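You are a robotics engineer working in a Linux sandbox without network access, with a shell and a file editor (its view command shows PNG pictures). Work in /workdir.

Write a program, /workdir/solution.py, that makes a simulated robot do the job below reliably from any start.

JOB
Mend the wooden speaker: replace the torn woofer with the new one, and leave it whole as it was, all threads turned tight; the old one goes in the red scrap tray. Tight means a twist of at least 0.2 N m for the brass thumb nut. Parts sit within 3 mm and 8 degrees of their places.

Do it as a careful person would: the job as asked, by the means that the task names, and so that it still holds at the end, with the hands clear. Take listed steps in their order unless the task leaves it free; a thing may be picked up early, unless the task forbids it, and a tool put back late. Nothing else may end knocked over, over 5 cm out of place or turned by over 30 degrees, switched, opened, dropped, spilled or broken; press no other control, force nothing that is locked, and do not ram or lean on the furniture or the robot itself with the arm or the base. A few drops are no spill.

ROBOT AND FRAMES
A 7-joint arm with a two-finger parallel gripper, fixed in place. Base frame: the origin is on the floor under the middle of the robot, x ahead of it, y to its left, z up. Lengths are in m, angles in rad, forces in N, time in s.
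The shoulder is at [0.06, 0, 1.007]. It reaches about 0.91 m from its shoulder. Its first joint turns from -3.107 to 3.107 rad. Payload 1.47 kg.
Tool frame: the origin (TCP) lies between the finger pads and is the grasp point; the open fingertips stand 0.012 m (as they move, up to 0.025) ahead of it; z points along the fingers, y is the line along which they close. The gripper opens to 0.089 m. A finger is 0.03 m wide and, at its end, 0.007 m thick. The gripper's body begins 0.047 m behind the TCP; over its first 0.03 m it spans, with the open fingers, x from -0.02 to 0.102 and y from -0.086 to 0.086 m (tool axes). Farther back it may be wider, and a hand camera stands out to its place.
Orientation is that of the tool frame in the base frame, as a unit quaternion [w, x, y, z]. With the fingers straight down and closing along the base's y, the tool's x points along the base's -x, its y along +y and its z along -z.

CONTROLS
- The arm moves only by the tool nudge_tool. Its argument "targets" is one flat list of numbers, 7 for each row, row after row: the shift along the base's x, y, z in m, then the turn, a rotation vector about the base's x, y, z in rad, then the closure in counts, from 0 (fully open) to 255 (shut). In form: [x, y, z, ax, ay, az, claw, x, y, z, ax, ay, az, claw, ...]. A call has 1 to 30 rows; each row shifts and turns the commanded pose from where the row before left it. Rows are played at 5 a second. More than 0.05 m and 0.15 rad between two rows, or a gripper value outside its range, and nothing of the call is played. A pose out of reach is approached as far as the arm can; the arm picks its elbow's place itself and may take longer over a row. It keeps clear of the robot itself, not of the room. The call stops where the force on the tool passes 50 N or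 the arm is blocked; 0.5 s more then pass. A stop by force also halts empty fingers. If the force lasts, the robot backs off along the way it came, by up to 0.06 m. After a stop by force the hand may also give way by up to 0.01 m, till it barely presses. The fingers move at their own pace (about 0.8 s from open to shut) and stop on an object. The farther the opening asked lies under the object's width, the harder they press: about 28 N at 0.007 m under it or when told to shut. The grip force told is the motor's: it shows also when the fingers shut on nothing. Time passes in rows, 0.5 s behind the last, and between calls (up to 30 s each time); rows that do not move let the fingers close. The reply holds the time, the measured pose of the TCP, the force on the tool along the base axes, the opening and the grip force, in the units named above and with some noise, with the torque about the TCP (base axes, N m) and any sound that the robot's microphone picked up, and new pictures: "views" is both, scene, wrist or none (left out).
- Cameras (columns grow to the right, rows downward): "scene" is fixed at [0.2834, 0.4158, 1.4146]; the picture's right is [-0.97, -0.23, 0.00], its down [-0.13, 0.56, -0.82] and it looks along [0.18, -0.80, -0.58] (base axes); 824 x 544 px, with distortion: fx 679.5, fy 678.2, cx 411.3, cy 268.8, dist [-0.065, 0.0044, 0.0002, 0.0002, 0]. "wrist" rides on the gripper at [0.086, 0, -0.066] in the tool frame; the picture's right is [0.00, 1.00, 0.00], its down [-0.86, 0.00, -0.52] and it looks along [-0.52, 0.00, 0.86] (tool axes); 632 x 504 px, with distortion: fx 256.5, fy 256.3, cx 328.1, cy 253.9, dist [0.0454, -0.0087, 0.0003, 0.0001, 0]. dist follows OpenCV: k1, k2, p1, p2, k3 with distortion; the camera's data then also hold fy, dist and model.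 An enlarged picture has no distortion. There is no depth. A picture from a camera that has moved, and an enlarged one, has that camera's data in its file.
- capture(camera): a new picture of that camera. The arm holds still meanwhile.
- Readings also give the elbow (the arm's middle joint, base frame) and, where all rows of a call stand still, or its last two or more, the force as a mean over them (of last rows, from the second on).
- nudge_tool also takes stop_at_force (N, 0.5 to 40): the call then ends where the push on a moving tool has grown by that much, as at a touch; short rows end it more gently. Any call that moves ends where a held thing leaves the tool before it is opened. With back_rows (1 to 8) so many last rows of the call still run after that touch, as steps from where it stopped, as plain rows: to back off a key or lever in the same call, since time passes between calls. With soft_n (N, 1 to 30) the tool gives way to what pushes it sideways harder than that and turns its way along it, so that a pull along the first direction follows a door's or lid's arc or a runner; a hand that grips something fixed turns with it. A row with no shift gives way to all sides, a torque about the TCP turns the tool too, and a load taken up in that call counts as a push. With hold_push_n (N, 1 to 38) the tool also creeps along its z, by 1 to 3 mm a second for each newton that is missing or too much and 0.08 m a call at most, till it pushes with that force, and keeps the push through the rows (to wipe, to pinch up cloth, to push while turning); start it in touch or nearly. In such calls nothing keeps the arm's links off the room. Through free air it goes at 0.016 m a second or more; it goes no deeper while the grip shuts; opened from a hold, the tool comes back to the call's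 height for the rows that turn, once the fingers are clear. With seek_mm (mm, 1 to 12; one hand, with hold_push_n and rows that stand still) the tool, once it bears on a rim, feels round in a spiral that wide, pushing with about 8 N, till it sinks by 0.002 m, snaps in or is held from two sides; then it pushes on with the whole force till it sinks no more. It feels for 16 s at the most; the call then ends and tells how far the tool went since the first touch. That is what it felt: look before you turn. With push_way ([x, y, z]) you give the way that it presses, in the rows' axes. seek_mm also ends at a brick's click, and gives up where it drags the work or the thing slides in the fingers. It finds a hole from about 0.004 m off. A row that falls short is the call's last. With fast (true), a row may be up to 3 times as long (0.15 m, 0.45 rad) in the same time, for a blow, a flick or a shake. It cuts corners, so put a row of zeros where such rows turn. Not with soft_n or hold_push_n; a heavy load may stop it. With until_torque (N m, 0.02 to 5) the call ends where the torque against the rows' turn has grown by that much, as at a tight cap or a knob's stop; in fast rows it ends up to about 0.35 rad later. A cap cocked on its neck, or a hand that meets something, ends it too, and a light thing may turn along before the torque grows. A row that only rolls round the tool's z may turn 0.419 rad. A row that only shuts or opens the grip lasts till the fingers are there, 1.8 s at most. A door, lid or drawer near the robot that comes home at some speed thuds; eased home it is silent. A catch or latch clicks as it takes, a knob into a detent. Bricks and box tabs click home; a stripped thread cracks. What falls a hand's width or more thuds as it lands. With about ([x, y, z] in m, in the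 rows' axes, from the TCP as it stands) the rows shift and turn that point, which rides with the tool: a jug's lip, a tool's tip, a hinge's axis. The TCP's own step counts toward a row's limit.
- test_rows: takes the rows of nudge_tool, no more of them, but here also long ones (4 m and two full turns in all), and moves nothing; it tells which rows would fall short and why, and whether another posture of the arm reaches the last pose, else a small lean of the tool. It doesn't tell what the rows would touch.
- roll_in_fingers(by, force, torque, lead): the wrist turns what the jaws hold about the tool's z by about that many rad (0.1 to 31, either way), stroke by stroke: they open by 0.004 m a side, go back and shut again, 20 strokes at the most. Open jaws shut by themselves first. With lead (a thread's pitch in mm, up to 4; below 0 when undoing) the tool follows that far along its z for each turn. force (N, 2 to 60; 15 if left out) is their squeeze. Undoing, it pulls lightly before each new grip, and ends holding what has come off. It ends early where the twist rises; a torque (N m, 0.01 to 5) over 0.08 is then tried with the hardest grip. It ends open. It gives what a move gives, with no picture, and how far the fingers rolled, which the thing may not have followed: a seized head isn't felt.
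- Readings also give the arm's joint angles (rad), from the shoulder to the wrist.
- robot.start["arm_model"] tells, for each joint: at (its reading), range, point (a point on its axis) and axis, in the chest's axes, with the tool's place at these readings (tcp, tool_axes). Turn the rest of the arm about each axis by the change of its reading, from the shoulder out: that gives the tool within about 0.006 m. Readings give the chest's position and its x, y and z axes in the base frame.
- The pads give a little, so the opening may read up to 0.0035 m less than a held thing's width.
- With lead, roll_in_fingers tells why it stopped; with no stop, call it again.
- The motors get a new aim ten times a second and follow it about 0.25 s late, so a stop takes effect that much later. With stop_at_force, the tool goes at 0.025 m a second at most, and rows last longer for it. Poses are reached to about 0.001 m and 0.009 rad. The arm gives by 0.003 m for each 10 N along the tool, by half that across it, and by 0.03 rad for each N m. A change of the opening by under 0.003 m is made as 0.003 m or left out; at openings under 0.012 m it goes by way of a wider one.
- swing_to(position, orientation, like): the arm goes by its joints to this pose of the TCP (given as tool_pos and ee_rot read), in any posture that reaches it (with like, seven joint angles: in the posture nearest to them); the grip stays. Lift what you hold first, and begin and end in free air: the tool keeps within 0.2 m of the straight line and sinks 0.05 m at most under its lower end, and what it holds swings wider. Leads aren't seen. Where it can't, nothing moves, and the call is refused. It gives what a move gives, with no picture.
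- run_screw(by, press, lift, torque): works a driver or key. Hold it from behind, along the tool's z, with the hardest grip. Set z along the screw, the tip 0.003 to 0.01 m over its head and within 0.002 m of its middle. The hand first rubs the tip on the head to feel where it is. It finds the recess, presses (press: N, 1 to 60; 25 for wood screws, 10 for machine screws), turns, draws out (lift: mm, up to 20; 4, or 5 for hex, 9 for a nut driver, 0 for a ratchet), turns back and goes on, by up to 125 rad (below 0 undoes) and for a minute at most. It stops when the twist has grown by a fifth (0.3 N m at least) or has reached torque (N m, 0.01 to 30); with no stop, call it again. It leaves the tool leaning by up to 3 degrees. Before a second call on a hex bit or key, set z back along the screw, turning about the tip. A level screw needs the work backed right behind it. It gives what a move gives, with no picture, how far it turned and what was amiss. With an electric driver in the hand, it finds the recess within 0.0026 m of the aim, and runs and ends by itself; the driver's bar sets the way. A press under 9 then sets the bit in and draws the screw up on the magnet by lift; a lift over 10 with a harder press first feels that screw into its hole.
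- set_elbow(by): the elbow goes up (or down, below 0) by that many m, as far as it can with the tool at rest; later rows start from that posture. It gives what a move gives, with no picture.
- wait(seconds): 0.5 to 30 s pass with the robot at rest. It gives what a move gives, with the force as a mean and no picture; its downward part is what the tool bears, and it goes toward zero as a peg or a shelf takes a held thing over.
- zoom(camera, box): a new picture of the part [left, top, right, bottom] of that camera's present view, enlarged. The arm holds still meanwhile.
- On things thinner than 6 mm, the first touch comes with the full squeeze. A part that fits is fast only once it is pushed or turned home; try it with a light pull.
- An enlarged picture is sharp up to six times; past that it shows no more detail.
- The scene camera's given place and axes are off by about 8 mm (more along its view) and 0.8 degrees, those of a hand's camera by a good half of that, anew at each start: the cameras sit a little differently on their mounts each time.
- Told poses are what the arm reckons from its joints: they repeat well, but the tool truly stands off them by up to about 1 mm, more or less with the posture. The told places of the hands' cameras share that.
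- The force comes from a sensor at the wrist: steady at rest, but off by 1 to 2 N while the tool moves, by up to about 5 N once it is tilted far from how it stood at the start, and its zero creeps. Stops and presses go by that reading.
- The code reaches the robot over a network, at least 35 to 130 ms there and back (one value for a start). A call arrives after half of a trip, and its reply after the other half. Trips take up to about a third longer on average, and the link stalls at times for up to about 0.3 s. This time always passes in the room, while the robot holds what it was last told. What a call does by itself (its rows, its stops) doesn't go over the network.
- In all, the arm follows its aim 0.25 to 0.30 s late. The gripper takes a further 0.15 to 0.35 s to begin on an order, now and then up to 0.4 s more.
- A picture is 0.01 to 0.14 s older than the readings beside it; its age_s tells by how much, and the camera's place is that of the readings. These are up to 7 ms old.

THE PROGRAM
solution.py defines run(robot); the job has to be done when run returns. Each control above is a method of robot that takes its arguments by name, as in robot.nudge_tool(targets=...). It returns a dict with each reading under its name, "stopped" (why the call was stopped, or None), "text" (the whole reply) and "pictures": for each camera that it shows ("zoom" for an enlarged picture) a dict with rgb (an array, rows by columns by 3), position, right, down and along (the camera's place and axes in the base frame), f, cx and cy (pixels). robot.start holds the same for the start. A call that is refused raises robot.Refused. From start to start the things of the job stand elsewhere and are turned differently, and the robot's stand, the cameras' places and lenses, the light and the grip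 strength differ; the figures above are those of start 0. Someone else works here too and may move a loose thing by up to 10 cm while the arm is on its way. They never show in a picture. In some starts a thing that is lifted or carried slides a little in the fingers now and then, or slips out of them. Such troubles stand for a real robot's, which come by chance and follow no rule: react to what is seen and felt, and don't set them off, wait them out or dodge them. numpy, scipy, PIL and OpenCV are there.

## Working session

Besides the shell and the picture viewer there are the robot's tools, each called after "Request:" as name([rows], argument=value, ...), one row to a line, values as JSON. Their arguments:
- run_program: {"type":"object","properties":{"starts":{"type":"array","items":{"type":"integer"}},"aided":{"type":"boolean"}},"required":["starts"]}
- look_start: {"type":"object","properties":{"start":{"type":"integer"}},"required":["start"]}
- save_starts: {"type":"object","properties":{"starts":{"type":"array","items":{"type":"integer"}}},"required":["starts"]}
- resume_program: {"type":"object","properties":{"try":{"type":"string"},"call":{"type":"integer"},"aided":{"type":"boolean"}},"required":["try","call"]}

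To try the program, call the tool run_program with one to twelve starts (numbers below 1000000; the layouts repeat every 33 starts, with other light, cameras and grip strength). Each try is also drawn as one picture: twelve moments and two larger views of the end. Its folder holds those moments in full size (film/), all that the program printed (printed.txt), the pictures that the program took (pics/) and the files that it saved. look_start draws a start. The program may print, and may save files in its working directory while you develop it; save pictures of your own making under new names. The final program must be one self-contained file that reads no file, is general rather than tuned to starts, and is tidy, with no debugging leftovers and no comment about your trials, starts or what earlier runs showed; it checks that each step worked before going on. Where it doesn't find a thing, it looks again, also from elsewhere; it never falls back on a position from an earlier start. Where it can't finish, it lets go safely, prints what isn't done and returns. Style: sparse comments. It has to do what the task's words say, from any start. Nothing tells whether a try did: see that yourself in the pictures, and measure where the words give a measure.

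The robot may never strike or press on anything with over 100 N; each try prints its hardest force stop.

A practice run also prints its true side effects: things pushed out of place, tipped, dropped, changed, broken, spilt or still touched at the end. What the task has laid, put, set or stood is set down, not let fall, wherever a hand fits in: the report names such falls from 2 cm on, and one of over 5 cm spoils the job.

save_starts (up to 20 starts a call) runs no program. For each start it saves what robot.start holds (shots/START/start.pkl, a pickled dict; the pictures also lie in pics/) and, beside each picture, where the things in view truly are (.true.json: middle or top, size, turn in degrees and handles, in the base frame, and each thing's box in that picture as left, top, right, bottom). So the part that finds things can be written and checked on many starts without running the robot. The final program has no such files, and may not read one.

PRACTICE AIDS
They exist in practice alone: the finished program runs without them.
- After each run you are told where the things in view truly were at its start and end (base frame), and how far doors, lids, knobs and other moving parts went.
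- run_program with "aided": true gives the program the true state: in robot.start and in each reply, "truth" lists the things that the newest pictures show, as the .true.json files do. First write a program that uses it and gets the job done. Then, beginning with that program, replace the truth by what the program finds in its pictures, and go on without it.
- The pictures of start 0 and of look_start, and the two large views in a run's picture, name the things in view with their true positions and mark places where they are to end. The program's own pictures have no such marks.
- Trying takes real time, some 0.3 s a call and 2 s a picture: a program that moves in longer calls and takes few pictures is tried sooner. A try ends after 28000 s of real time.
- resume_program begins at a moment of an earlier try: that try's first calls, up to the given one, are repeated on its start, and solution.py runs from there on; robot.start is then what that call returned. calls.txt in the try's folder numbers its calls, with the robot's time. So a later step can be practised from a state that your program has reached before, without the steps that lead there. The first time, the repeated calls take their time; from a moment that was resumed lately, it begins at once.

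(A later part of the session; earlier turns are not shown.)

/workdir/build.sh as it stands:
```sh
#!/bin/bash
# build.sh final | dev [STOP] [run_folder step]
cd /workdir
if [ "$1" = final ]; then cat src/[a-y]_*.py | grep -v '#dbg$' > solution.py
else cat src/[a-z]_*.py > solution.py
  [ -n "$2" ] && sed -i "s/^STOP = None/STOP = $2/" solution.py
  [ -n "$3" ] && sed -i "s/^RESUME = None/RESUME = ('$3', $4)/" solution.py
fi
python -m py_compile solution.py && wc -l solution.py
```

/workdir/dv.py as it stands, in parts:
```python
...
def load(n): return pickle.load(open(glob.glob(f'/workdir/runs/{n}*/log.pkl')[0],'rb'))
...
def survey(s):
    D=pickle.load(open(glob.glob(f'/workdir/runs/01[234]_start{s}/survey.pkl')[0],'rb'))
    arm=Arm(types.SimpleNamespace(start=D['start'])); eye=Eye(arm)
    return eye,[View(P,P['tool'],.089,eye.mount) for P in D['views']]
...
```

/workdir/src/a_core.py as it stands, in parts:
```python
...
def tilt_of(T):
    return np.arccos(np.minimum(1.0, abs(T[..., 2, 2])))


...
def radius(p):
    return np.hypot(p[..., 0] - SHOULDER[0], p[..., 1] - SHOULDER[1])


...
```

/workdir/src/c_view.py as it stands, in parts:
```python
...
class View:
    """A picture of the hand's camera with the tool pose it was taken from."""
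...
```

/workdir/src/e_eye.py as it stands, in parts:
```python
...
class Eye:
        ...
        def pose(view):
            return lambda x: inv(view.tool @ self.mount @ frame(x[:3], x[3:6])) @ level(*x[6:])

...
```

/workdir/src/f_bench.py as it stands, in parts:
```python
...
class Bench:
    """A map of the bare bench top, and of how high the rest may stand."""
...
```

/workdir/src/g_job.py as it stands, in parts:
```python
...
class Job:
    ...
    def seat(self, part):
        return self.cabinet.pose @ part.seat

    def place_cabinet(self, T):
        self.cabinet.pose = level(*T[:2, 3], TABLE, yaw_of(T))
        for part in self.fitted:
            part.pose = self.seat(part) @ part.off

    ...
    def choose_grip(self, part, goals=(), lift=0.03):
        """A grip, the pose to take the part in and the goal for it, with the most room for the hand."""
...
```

View /workdir/m0.png

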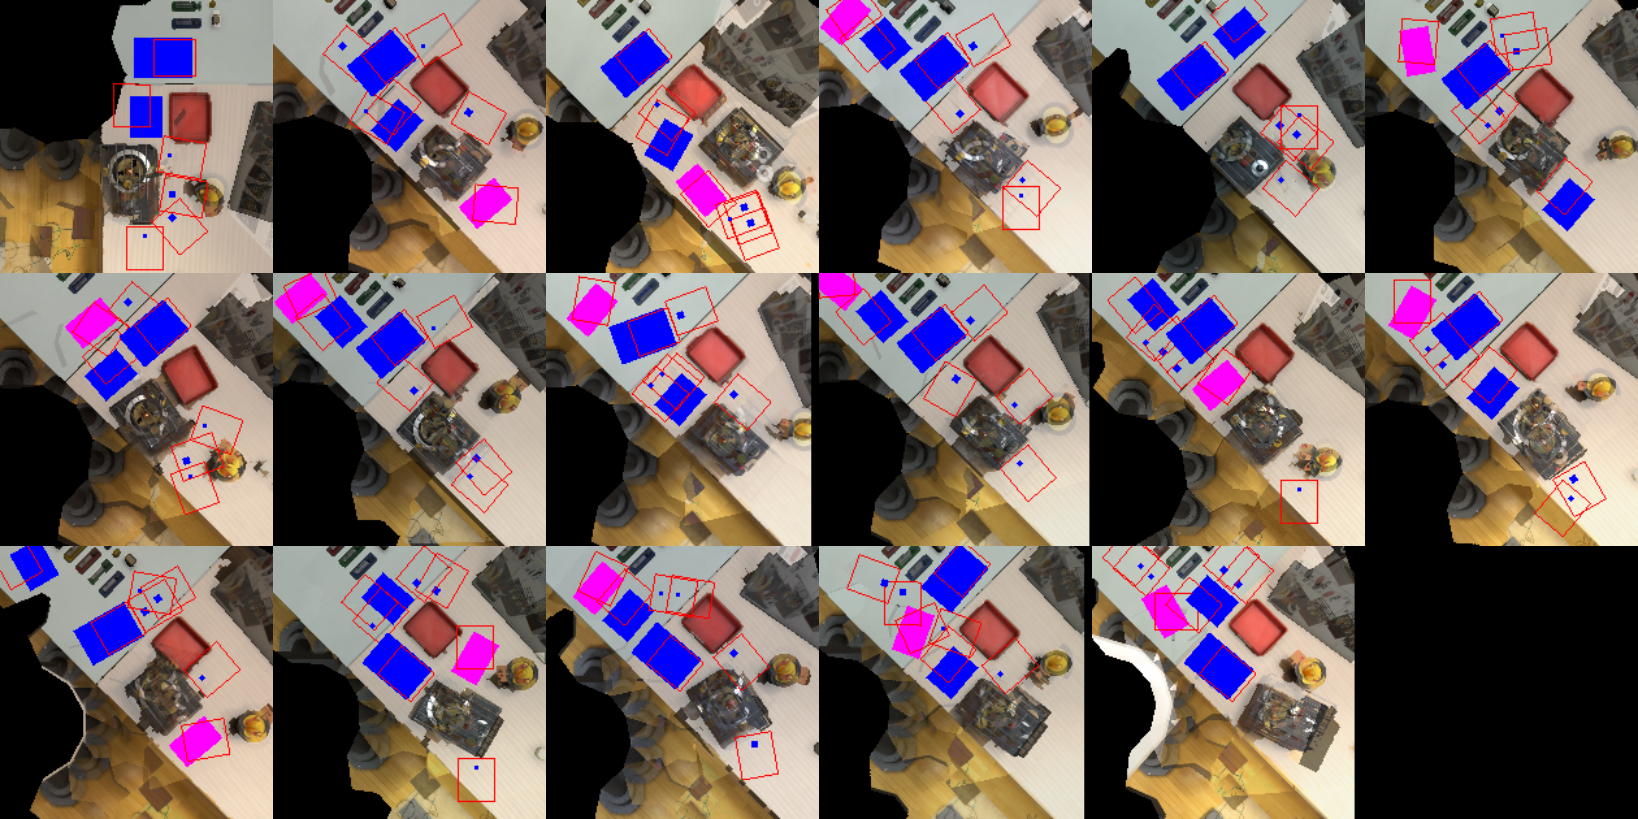

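```bash
cd /workdir && cat > t23.py <<'E'
from dv import *
import sys
F=pickle.load(open('found.pkl','rb'))
for s in map(int,sys.argv[1:]):
    D=pickle.load(open(glob.glob(f'/workdir/runs/01[234]_start{s}/survey.pkl')[0],'rb'))
    job=Job(types.SimpleNamespace(start=D['start'])); eye=job.eye
    V=[View(P,P['tool'],.089,eye.mount) for P in D['views']]
    cab,woof,tray=job.cabinet,job.woofer,job.tray
    job.place_cabinet(F[s]['speaker cabinet']); woof.pose,tray.pose=F[s]['woofer'],F[s]['scrap tray']
    B=job.bench=Bench(eye,V,cab,tray,job.things)
    g=job.choose_grip(woof)[0]
    print(s,'woofer r %.2f lean %.2f'%(radius(woof.pose[:3,3]),tilt_of(g)),'seat r %.2f'%radius(job.seat(woof)[:3,3]),'direct',job.choose_grip(woof,[job.seat(woof)],woof.mesh+.02)[0] is not None and round(tilt_of(job.choose_grip(woof,[job.seat(woof)],woof.mesh+.02)[0]),2),flush=True)
E
python t23.py $(seq 0 16) > a.txt & python t23.py $(seq 17 32) > b.txt; wait; cat a.txt b.txt
```

```text
0 woofer r 0.70 lean 0.00 seat r 0.46 direct 0.0
1 woofer r 0.82 lean 0.45 seat r 0.51 direct 0.45
2 woofer r 0.77 lean 0.25 seat r 0.60 direct 0.25
3 woofer r 0.79 lean 0.30 seat r 0.51 direct 0.3
4 woofer r 0.64 lean 0.00 seat r 0.38 direct 0.0
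5 woofer r 0.84 lean 0.55 seat r 0.50 direct 0.55
6 woofer r 0.73 lean 0.10 seat r 0.48 direct 0.1
7 woofer r 0.77 lean 0.25 seat r 0.52 direct 0.25
8 woofer r 0.87 lean 0.80 seat r 0.58 direct False
9 woofer r 0.80 lean 0.35 seat r 0.53 direct 0.35
10 woofer r 0.75 lean 0.15 seat r 0.55 direct 0.15
11 woofer r 0.80 lean 0.35 seat r 0.54 direct 0.35
12 woofer r 0.81 lean 0.45 seat r 0.49 direct 0.45
13 woofer r 0.80 lean 0.35 seat r 0.52 direct 0.35
14 woofer r 0.79 lean 0.35 seat r 0.55 direct 0.35
15 woofer r 0.82 lean 0.45 seat r 0.57 direct 0.45
16 woofer r 0.75 lean 0.15 seat r 0.60 direct 0.15
17 woofer r 0.79 lean 0.30 seat r 0.56 direct 0.3
18 woofer r 0.83 lean 0.55 seat r 0.64 direct 0.55
19 woofer r 0.80 lean 0.35 seat r 0.59 direct 0.35
20 woofer r 0.85 lean 0.60 seat r 0.57 direct 0.65
21 woofer r 0.74 lean 0.15 seat r 0.50 direct 0.15
22 woofer r 0.81 lean 0.40 seat r 0.46 direct 0.4
23 woofer r 0.86 lean 0.70 seat r 0.59 direct False
24 woofer r 0.66 lean 0.00 seat r 0.50 direct 0.0
25 woofer r 0.77 lean 0.25 seat r 0.59 direct 0.25
26 woofer r 0.80 lean 0.35 seat r 0.56 direct 0.4
27 woofer r 0.80 lean 0.35 seat r 0.54 direct 0.35
28 woofer r 0.75 lean 0.15 seat r 0.61 direct 0.15
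29 woofer r 0.79 lean 0.35 seat r 0.54 direct 0.35
30 woofer r 0.64 lean 0.00 seat r 0.40 direct 0.0
31 woofer r 0.82 lean 0.45 seat r 0.61 direct 0.45
32 woofer r 0.77 lean 0.25 seat r 0.50 direct 0.25
```

```bash
cd /workdir; cat lg.sh rl.sh; ls runs | tail -30
```

```text
#!/bin/bash
# lg.sh run from_step [to_step] : condensed log
f=runs/$1/log.txt
sed -n "/== step $2 /,/== step ${3:-99} /p" $f | grep -v 'settled\|^  File\|^    \S\|  stroke\|~~~' | sed 's/stopped in row \([0-9]*\): FORCE/F\1/; s/ T\[[^]]*\]//; s/  */ /g' | cut -c1-${W:-190}
#!/bin/bash
# rl.sh run : the recoveries of a run, condensed
awk '/DROP|RETRY/{on=1} /== step/{if(on)print; on=0} on' runs/$1/log.txt | grep -v 'settled\|stroke\|  cabinet\|locate cabinet\|^  File\|^    \S\|~~~\|pull \|lift w' | sed 's/stopped in row \([0-9]*\): FORCE/F\1/; s/ T\[[^]]*\]//; s/  */ /g; s/thumb nut/nut/; s/true-est/te/; s/ yaw [-0-9.]*//' | cut -c1-${W:-150}
017_start16
017_start8
018_start0
018_start24
018_start31
018_start8
019_start0
019_start24
019_start31
019_start8
020_start18
020_start2
020_start24
020_start8
021_start11
021_start22
021_start3
021_start4
021_start5
021_start6
021_start7
021_start9
022_start34
022_start35
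022_start36
022_start38
023_start36
023_start37
023_start38
023_start39
```

```bash
cd /workdir && cp -r src src_024 && ./build.sh dev None && grep -n '^DROPS\|^STOP\|^RESUME' solution.py
```

```text
1861 solution.py
1763:RESUME = None
1764:STOP = None
1765:DROPS = 0
```

Request:
run_program(starts=[69,71,73,75,76,77,78,79], aided=true)

```text
start 69: the program ran to its end; ended at 1168 s after 615 calls; force stops 0; side effects: none; picture: runs/024_start69/film.png
truly, at the start (base frame, m): speaker cabinet middle [0.589, 0.055, 0.796], turned -41.0 degrees; woofer middle [0.839, 0.168, 0.774], turned 29.0 degrees; clamp ring middle [0.562, 0.079, 0.832], turned -41.0 degrees; brass thumb nut middle [0.517, 0.027, 0.845], turned -41.0 degrees; brass thumb nut middle [0.607, 0.131, 0.845], turned -41.0 degrees; red terminal cap middle [0.609, 0.014, 0.836], turned -41.0 degrees; black terminal cap middle [0.633, 0.041, 0.836], turned -41.0 degrees; wire guard middle [0.589, 0.055, 0.852], turned -41.0 degrees; torn woofer middle [0.574, 0.068, 0.806], turned -41.0 degrees; scrap tray top [0.64, 0.294, 0.744], turned -45.0 degrees
truly, at the end (base frame, m): speaker cabinet middle [0.588, 0.055, 0.796], turned -41.0 degrees; woofer middle [0.574, 0.069, 0.806], turned -41.0 degrees; clamp ring middle [0.561, 0.079, 0.832], turned -41.0 degrees; brass thumb nut middle [0.516, 0.027, 0.845], turned -23.0 degrees; brass thumb nut middle [0.606, 0.131, 0.845], turned 93.0 degrees; red terminal cap middle [0.608, 0.014, 0.836], turned -27.0 degrees; black terminal cap middle [0.632, 0.041, 0.836], turned -16.0 degrees; wire guard middle [0.588, 0.055, 0.852], turned -41.0 degrees; torn woofer middle [0.64, 0.294, 0.778], turned -44.0 degrees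; scrap tray top [0.64, 0.294, 0.744], turned -45.0 degrees; red scrap tray middle [0.64, 0.294, 0.755], turned -45.0 degrees
done

start 71: the program ran to its end; ended at 1572 s after 794 calls; force stops 0; side effects: none; picture: runs/024_start71/film.png
truly, at the start (base frame, m): speaker cabinet middle [0.573, 0.089, 0.796], turned -39.0 degrees; woofer middle [0.875, 0.101, 0.774], turned -156.0 degrees; clamp ring middle [0.545, 0.112, 0.832], turned -39.0 degrees; brass thumb nut middle [0.502, 0.058, 0.845], turned -39.0 degrees; brass thumb nut middle [0.588, 0.166, 0.845], turned -39.0 degrees; red terminal cap middle [0.594, 0.049, 0.836], turned -39.0 degrees; black terminal cap middle [0.617, 0.077, 0.836], turned -39.0 degrees; wire guard middle [0.573, 0.089, 0.852], turned -39.0 degrees; torn woofer middle [0.558, 0.101, 0.806], turned -39.0 degrees; scrap tray top [0.64, 0.294, 0.744], turned -45.0 degrees
truly, at the end (base frame, m): speaker cabinet middle [0.572, 0.089, 0.796], turned -39.0 degrees; woofer middle [0.558, 0.101, 0.806], turned -39.0 degrees; clamp ring middle [0.545, 0.111, 0.832], turned -39.0 degrees; brass thumb nut middle [0.501, 0.057, 0.845], turned -48.0 degrees; brass thumb nut middle [0.587, 0.165, 0.845], turned -97.0 degrees; red terminal cap middle [0.594, 0.049, 0.836], turned -43.0 degrees; black terminal cap middle [0.616, 0.077, 0.836], turned 172.0 degrees; wire guard middle [0.572, 0.089, 0.852], turned -39.0 degrees; torn woofer middle [0.64, 0.294, 0.778], turned -45.0 degrees; scrap tray top [0.64, 0.294, 0.744], turned -45.0 degrees; red scrap tray middle [0.64, 0.294, 0.755], turned -45.0 degrees
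the hand was stopped on its way; trying again
the black cap is not where it was; trying again
the hand was stopped on its way; trying again
the black cap did not come down where it should; trying again
done

start 73: the program ran to its end; ended at 1086 s after 545 calls; force stops 0; side effects: none; picture: runs/024_start73/film.png
truly, at the start (base frame, m): speaker cabinet middle [0.606, 0.048, 0.796], turned -44.0 degrees; woofer middle [0.831, 0.188, 0.774], turned 43.0 degrees; clamp ring middle [0.581, 0.073, 0.832], turned -44.0 degrees; brass thumb nut middle [0.532, 0.024, 0.845], turned -44.0 degrees; brass thumb nut middle [0.629, 0.122, 0.845], turned -44.0 degrees; red terminal cap middle [0.624, 0.006, 0.836], turned -44.0 degrees; black terminal cap middle [0.649, 0.031, 0.836], turned -44.0 degrees; wire guard middle [0.606, 0.048, 0.852], turned -44.0 degrees; torn woofer middle [0.592, 0.062, 0.806], turned -44.0 degrees; scrap tray top [0.64, 0.294, 0.744], turned -45.0 degrees
truly, at the end (base frame, m): speaker cabinet middle [0.606, 0.048, 0.796], turned -44.0 degrees; woofer middle [0.592, 0.062, 0.806], turned -45.0 degrees; clamp ring middle [0.58, 0.073, 0.832], turned -45.0 degrees; brass thumb nut middle [0.532, 0.024, 0.845], turned -31.0 degrees; brass thumb nut middle [0.628, 0.122, 0.845], turned 96.0 degrees; red terminal cap middle [0.623, 0.006, 0.836], turned 121.0 degrees; black terminal cap middle [0.649, 0.032, 0.836], turned 81.0 degrees; wire guard middle [0.606, 0.048, 0.852], turned -44.0 degrees; torn woofer middle [0.64, 0.294, 0.778], turned -45.0 degrees; scrap tray top [0.64, 0.294, 0.744], turned -45.0 degrees; red scrap tray middle [0.64, 0.294, 0.755], turned -45.0 degrees
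done

start 75: the program ran to its end; ended at 921 s after 473 calls; force stops 0; side effects: none; picture: runs/024_start75/film.png
truly, at the start (base frame, m): speaker cabinet middle [0.617, 0.042, 0.796], turned -44.0 degrees; woofer middle [0.861, 0.12, 0.774], turned 58.0 degrees; clamp ring middle [0.591, 0.068, 0.832], turned -44.0 degrees; brass thumb nut middle [0.543, 0.018, 0.845], turned -44.0 degrees; brass thumb nut middle [0.639, 0.117, 0.845], turned -44.0 degrees; red terminal cap middle [0.634, 0.0, 0.836], turned -44.0 degrees; black terminal cap middle [0.659, 0.026, 0.836], turned -44.0 degrees; wire guard middle [0.617, 0.042, 0.852], turned -44.0 degrees; torn woofer middle [0.603, 0.056, 0.806], turned -44.0 degrees; scrap tray top [0.64, 0.294, 0.744], turned -45.0 degrees
truly, at the end (base frame, m): speaker cabinet middle [0.617, 0.043, 0.796], turned -44.0 degrees; woofer middle [0.861, 0.12, 0.774], turned 58.0 degrees; clamp ring middle [0.591, 0.068, 0.832], turned -44.0 degrees; brass thumb nut middle [0.596, 0.157, 0.836], turned 0.0 degrees; brass thumb nut middle [0.5, 0.25, 0.747], turned -9.0 degrees; red terminal cap middle [0.726, 0.175, 0.749], turned -29.0 degrees; black terminal cap middle [0.735, -0.135, 0.749], turned -59.0 degrees; wire guard middle [0.411, 0.4, 0.768], turned 40.0 degrees; torn woofer middle [0.603, 0.056, 0.806], turned -44.0 degrees; scrap tray top [0.64, 0.294, 0.744], turned -45.0 degrees; red scrap tray middle [0.64, 0.294, 0.755], turned -45.0 degrees
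the hand was stopped on its way; trying again
the hand was stopped on its way; trying again
FAILED Unfinished('the thumb nut was not found')

start 76: the program ran to its end; ended at 1146 s after 569 calls; force stops 0; side effects: none; picture: runs/024_start76/film.png
truly, at the start (base frame, m): speaker cabinet middle [0.584, 0.2, 0.796], turned -51.0 degrees; woofer middle [0.792, 0.057, 0.774], turned 173.0 degrees; clamp ring middle [0.562, 0.228, 0.832], turned -51.0 degrees; brass thumb nut middle [0.508, 0.185, 0.845], turned -51.0 degrees; brass thumb nut middle [0.616, 0.271, 0.845], turned -51.0 degrees; red terminal cap middle [0.597, 0.156, 0.836], turned -51.0 degrees; black terminal cap middle [0.625, 0.178, 0.836], turned -51.0 degrees; wire guard middle [0.584, 0.2, 0.852], turned -51.0 degrees; torn woofer middle [0.572, 0.215, 0.806], turned -51.0 degrees; scrap tray top [0.604, 0.47, 0.744], turned -45.0 degrees
truly, at the end (base frame, m): speaker cabinet middle [0.584, 0.2, 0.796], turned -51.0 degrees; woofer middle [0.572, 0.214, 0.806], turned -51.0 degrees; clamp ring middle [0.562, 0.228, 0.832], turned -51.0 degrees; brass thumb nut middle [0.508, 0.184, 0.845], turned -36.0 degrees; brass thumb nut middle [0.615, 0.271, 0.845], turned 1.0 degrees; red terminal cap middle [0.596, 0.156, 0.836], turned -16.0 degrees; black terminal cap middle [0.624, 0.178, 0.836], turned -26.0 degrees; wire guard middle [0.584, 0.2, 0.852], turned -51.0 degrees; torn woofer middle [0.604, 0.47, 0.778], turned -45.0 degrees; scrap tray top [0.604, 0.47, 0.744], turned -45.0 degrees; red scrap tray middle [0.604, 0.47, 0.755], turned -45.0 degrees
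done

start 77: the program ran to its end; ended at 1586 s after 878 calls; force stops 0; side effects: none; picture: runs/024_start77/film.png
truly, at the start (base frame, m): speaker cabinet middle [0.607, 0.118, 0.796], turned -50.0 degrees; woofer middle [0.792, 0.292, 0.774], turned 172.0 degrees; clamp ring middle [0.584, 0.146, 0.832], turned -50.0 degrees; brass thumb nut middle [0.532, 0.101, 0.845], turned -50.0 degrees; brass thumb nut middle [0.637, 0.19, 0.845], turned -50.0 degrees; red terminal cap middle [0.621, 0.075, 0.836], turned -50.0 degrees; black terminal cap middle [0.648, 0.098, 0.836], turned -50.0 degrees; wire guard middle [0.607, 0.118, 0.852], turned -50.0 degrees; torn woofer middle [0.595, 0.133, 0.806], turned -50.0 degrees; scrap tray top [0.569, 0.435, 0.744], turned -45.0 degrees; red scrap tray middle [0.569, 0.435, 0.755], turned -45.0 degrees
truly, at the end (base frame, m): speaker cabinet middle [0.607, 0.118, 0.796], turned -50.0 degrees; woofer middle [0.595, 0.133, 0.806], turned -50.0 degrees; clamp ring middle [0.584, 0.146, 0.832], turned -50.0 degrees; brass thumb nut middle [0.746, -0.025, 0.747], turned -115.0 degrees; brass thumb nut middle [0.636, 0.19, 0.845], turned 80.0 degrees; red terminal cap middle [0.655, 0.3, 0.749], turned 60.0 degrees; black terminal cap middle [0.095, 0.685, 0.749], turned -40.0 degrees; wire guard middle [0.315, 0.506, 0.768], turned 40.0 degrees; torn woofer middle [0.569, 0.435, 0.778], turned -45.0 degrees; red scrap tray middle [0.569, 0.435, 0.755], turned -45.0 degrees
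the thumb nut is not where it was; trying again
the fingers met something over the thumb nut; trying again
FAILED Unfinished('the thumb nut was not found')

start 78: the program ran to its end; ended at 1110 s after 551 calls; force stops 0; side effects: none; picture: runs/024_start78/film.png
truly, at the start (base frame, m): speaker cabinet middle [0.563, 0.103, 0.796], turned -52.0 degrees; woofer middle [0.895, -0.003, 0.774], turned 39.0 degrees; clamp ring middle [0.541, 0.131, 0.832], turned -52.0 degrees; brass thumb nut middle [0.486, 0.089, 0.845], turned -52.0 degrees; brass thumb nut middle [0.596, 0.173, 0.845], turned -52.0 degrees; red terminal cap middle [0.574, 0.059, 0.836], turned -52.0 degrees; black terminal cap middle [0.603, 0.08, 0.836], turned -52.0 degrees; wire guard middle [0.563, 0.103, 0.852], turned -52.0 degrees; torn woofer middle [0.551, 0.118, 0.806], turned -52.0 degrees; scrap tray top [0.64, 0.294, 0.744], turned -45.0 degrees
truly, at the end (base frame, m): speaker cabinet middle [0.562, 0.103, 0.796], turned -52.0 degrees; woofer middle [0.55, 0.118, 0.806], turned -52.0 degrees; clamp ring middle [0.541, 0.131, 0.832], turned -52.0 degrees; brass thumb nut middle [0.486, 0.089, 0.845], turned 150.0 degrees; brass thumb nut middle [0.595, 0.173, 0.845], turned -13.0 degrees; red terminal cap middle [0.574, 0.058, 0.836], turned -43.0 degrees; black terminal cap middle [0.602, 0.08, 0.836], turned 112.0 degrees; wire guard middle [0.562, 0.103, 0.852], turned -52.0 degrees; torn woofer middle [0.639, 0.291, 0.778], turned -45.0 degrees; red scrap tray middle [0.64, 0.294, 0.755], turned -45.0 degrees
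done

start 79: the program ran to its end; ended at 1838 s after 1025 calls; force stops 0; side effects: none; picture: runs/024_start79/film.png
truly, at the start (base frame, m): speaker cabinet middle [0.612, 0.009, 0.796], turned -30.0 degrees; woofer middle [0.824, 0.148, 0.774], turned -180.0 degrees; clamp ring middle [0.581, 0.027, 0.832], turned -30.0 degrees; brass thumb nut middle [0.546, -0.033, 0.845], turned -30.0 degrees; brass thumb nut middle [0.616, 0.087, 0.845], turned -30.0 degrees; red terminal cap middle [0.639, -0.028, 0.836], turned -30.0 degrees; black terminal cap middle [0.658, 0.003, 0.836], turned -30.0 degrees; wire guard middle [0.612, 0.009, 0.852], turned -30.0 degrees; torn woofer middle [0.595, 0.019, 0.806], turned -30.0 degrees; scrap tray top [0.534, 0.329, 0.744], turned -45.0 degrees; red scrap tray middle [0.534, 0.329, 0.755], turned -45.0 degrees
truly, at the end (base frame, m): speaker cabinet middle [0.612, 0.009, 0.796], turned -30.0 degrees; woofer middle [0.596, 0.019, 0.806], turned -30.0 degrees; clamp ring middle [0.581, 0.027, 0.832], turned -30.0 degrees; brass thumb nut middle [0.546, -0.033, 0.845], turned -37.0 degrees; brass thumb nut middle [0.615, 0.087, 0.845], turned 176.0 degrees; red terminal cap middle [0.639, -0.028, 0.836], turned 144.0 degrees; black terminal cap middle [0.657, 0.003, 0.836], turned 164.0 degrees; wire guard middle [0.612, 0.009, 0.852], turned -30.0 degrees; torn woofer middle [0.532, 0.327, 0.778], turned -45.0 degrees; scrap tray top [0.534, 0.329, 0.744], turned -45.0 degrees; red scrap tray middle [0.534, 0.329, 0.755], turned -45.0 degrees
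the thumb nut does not sit right; trying again
the thumb nut does not sit right; trying again
the thumb nut does not sit right; trying again
the thumb nut does not sit right; trying again
the thumb nut does not sit right; trying again
the thumb nut does not sit right; trying again
the thumb nut does not sit right; trying again
done
```

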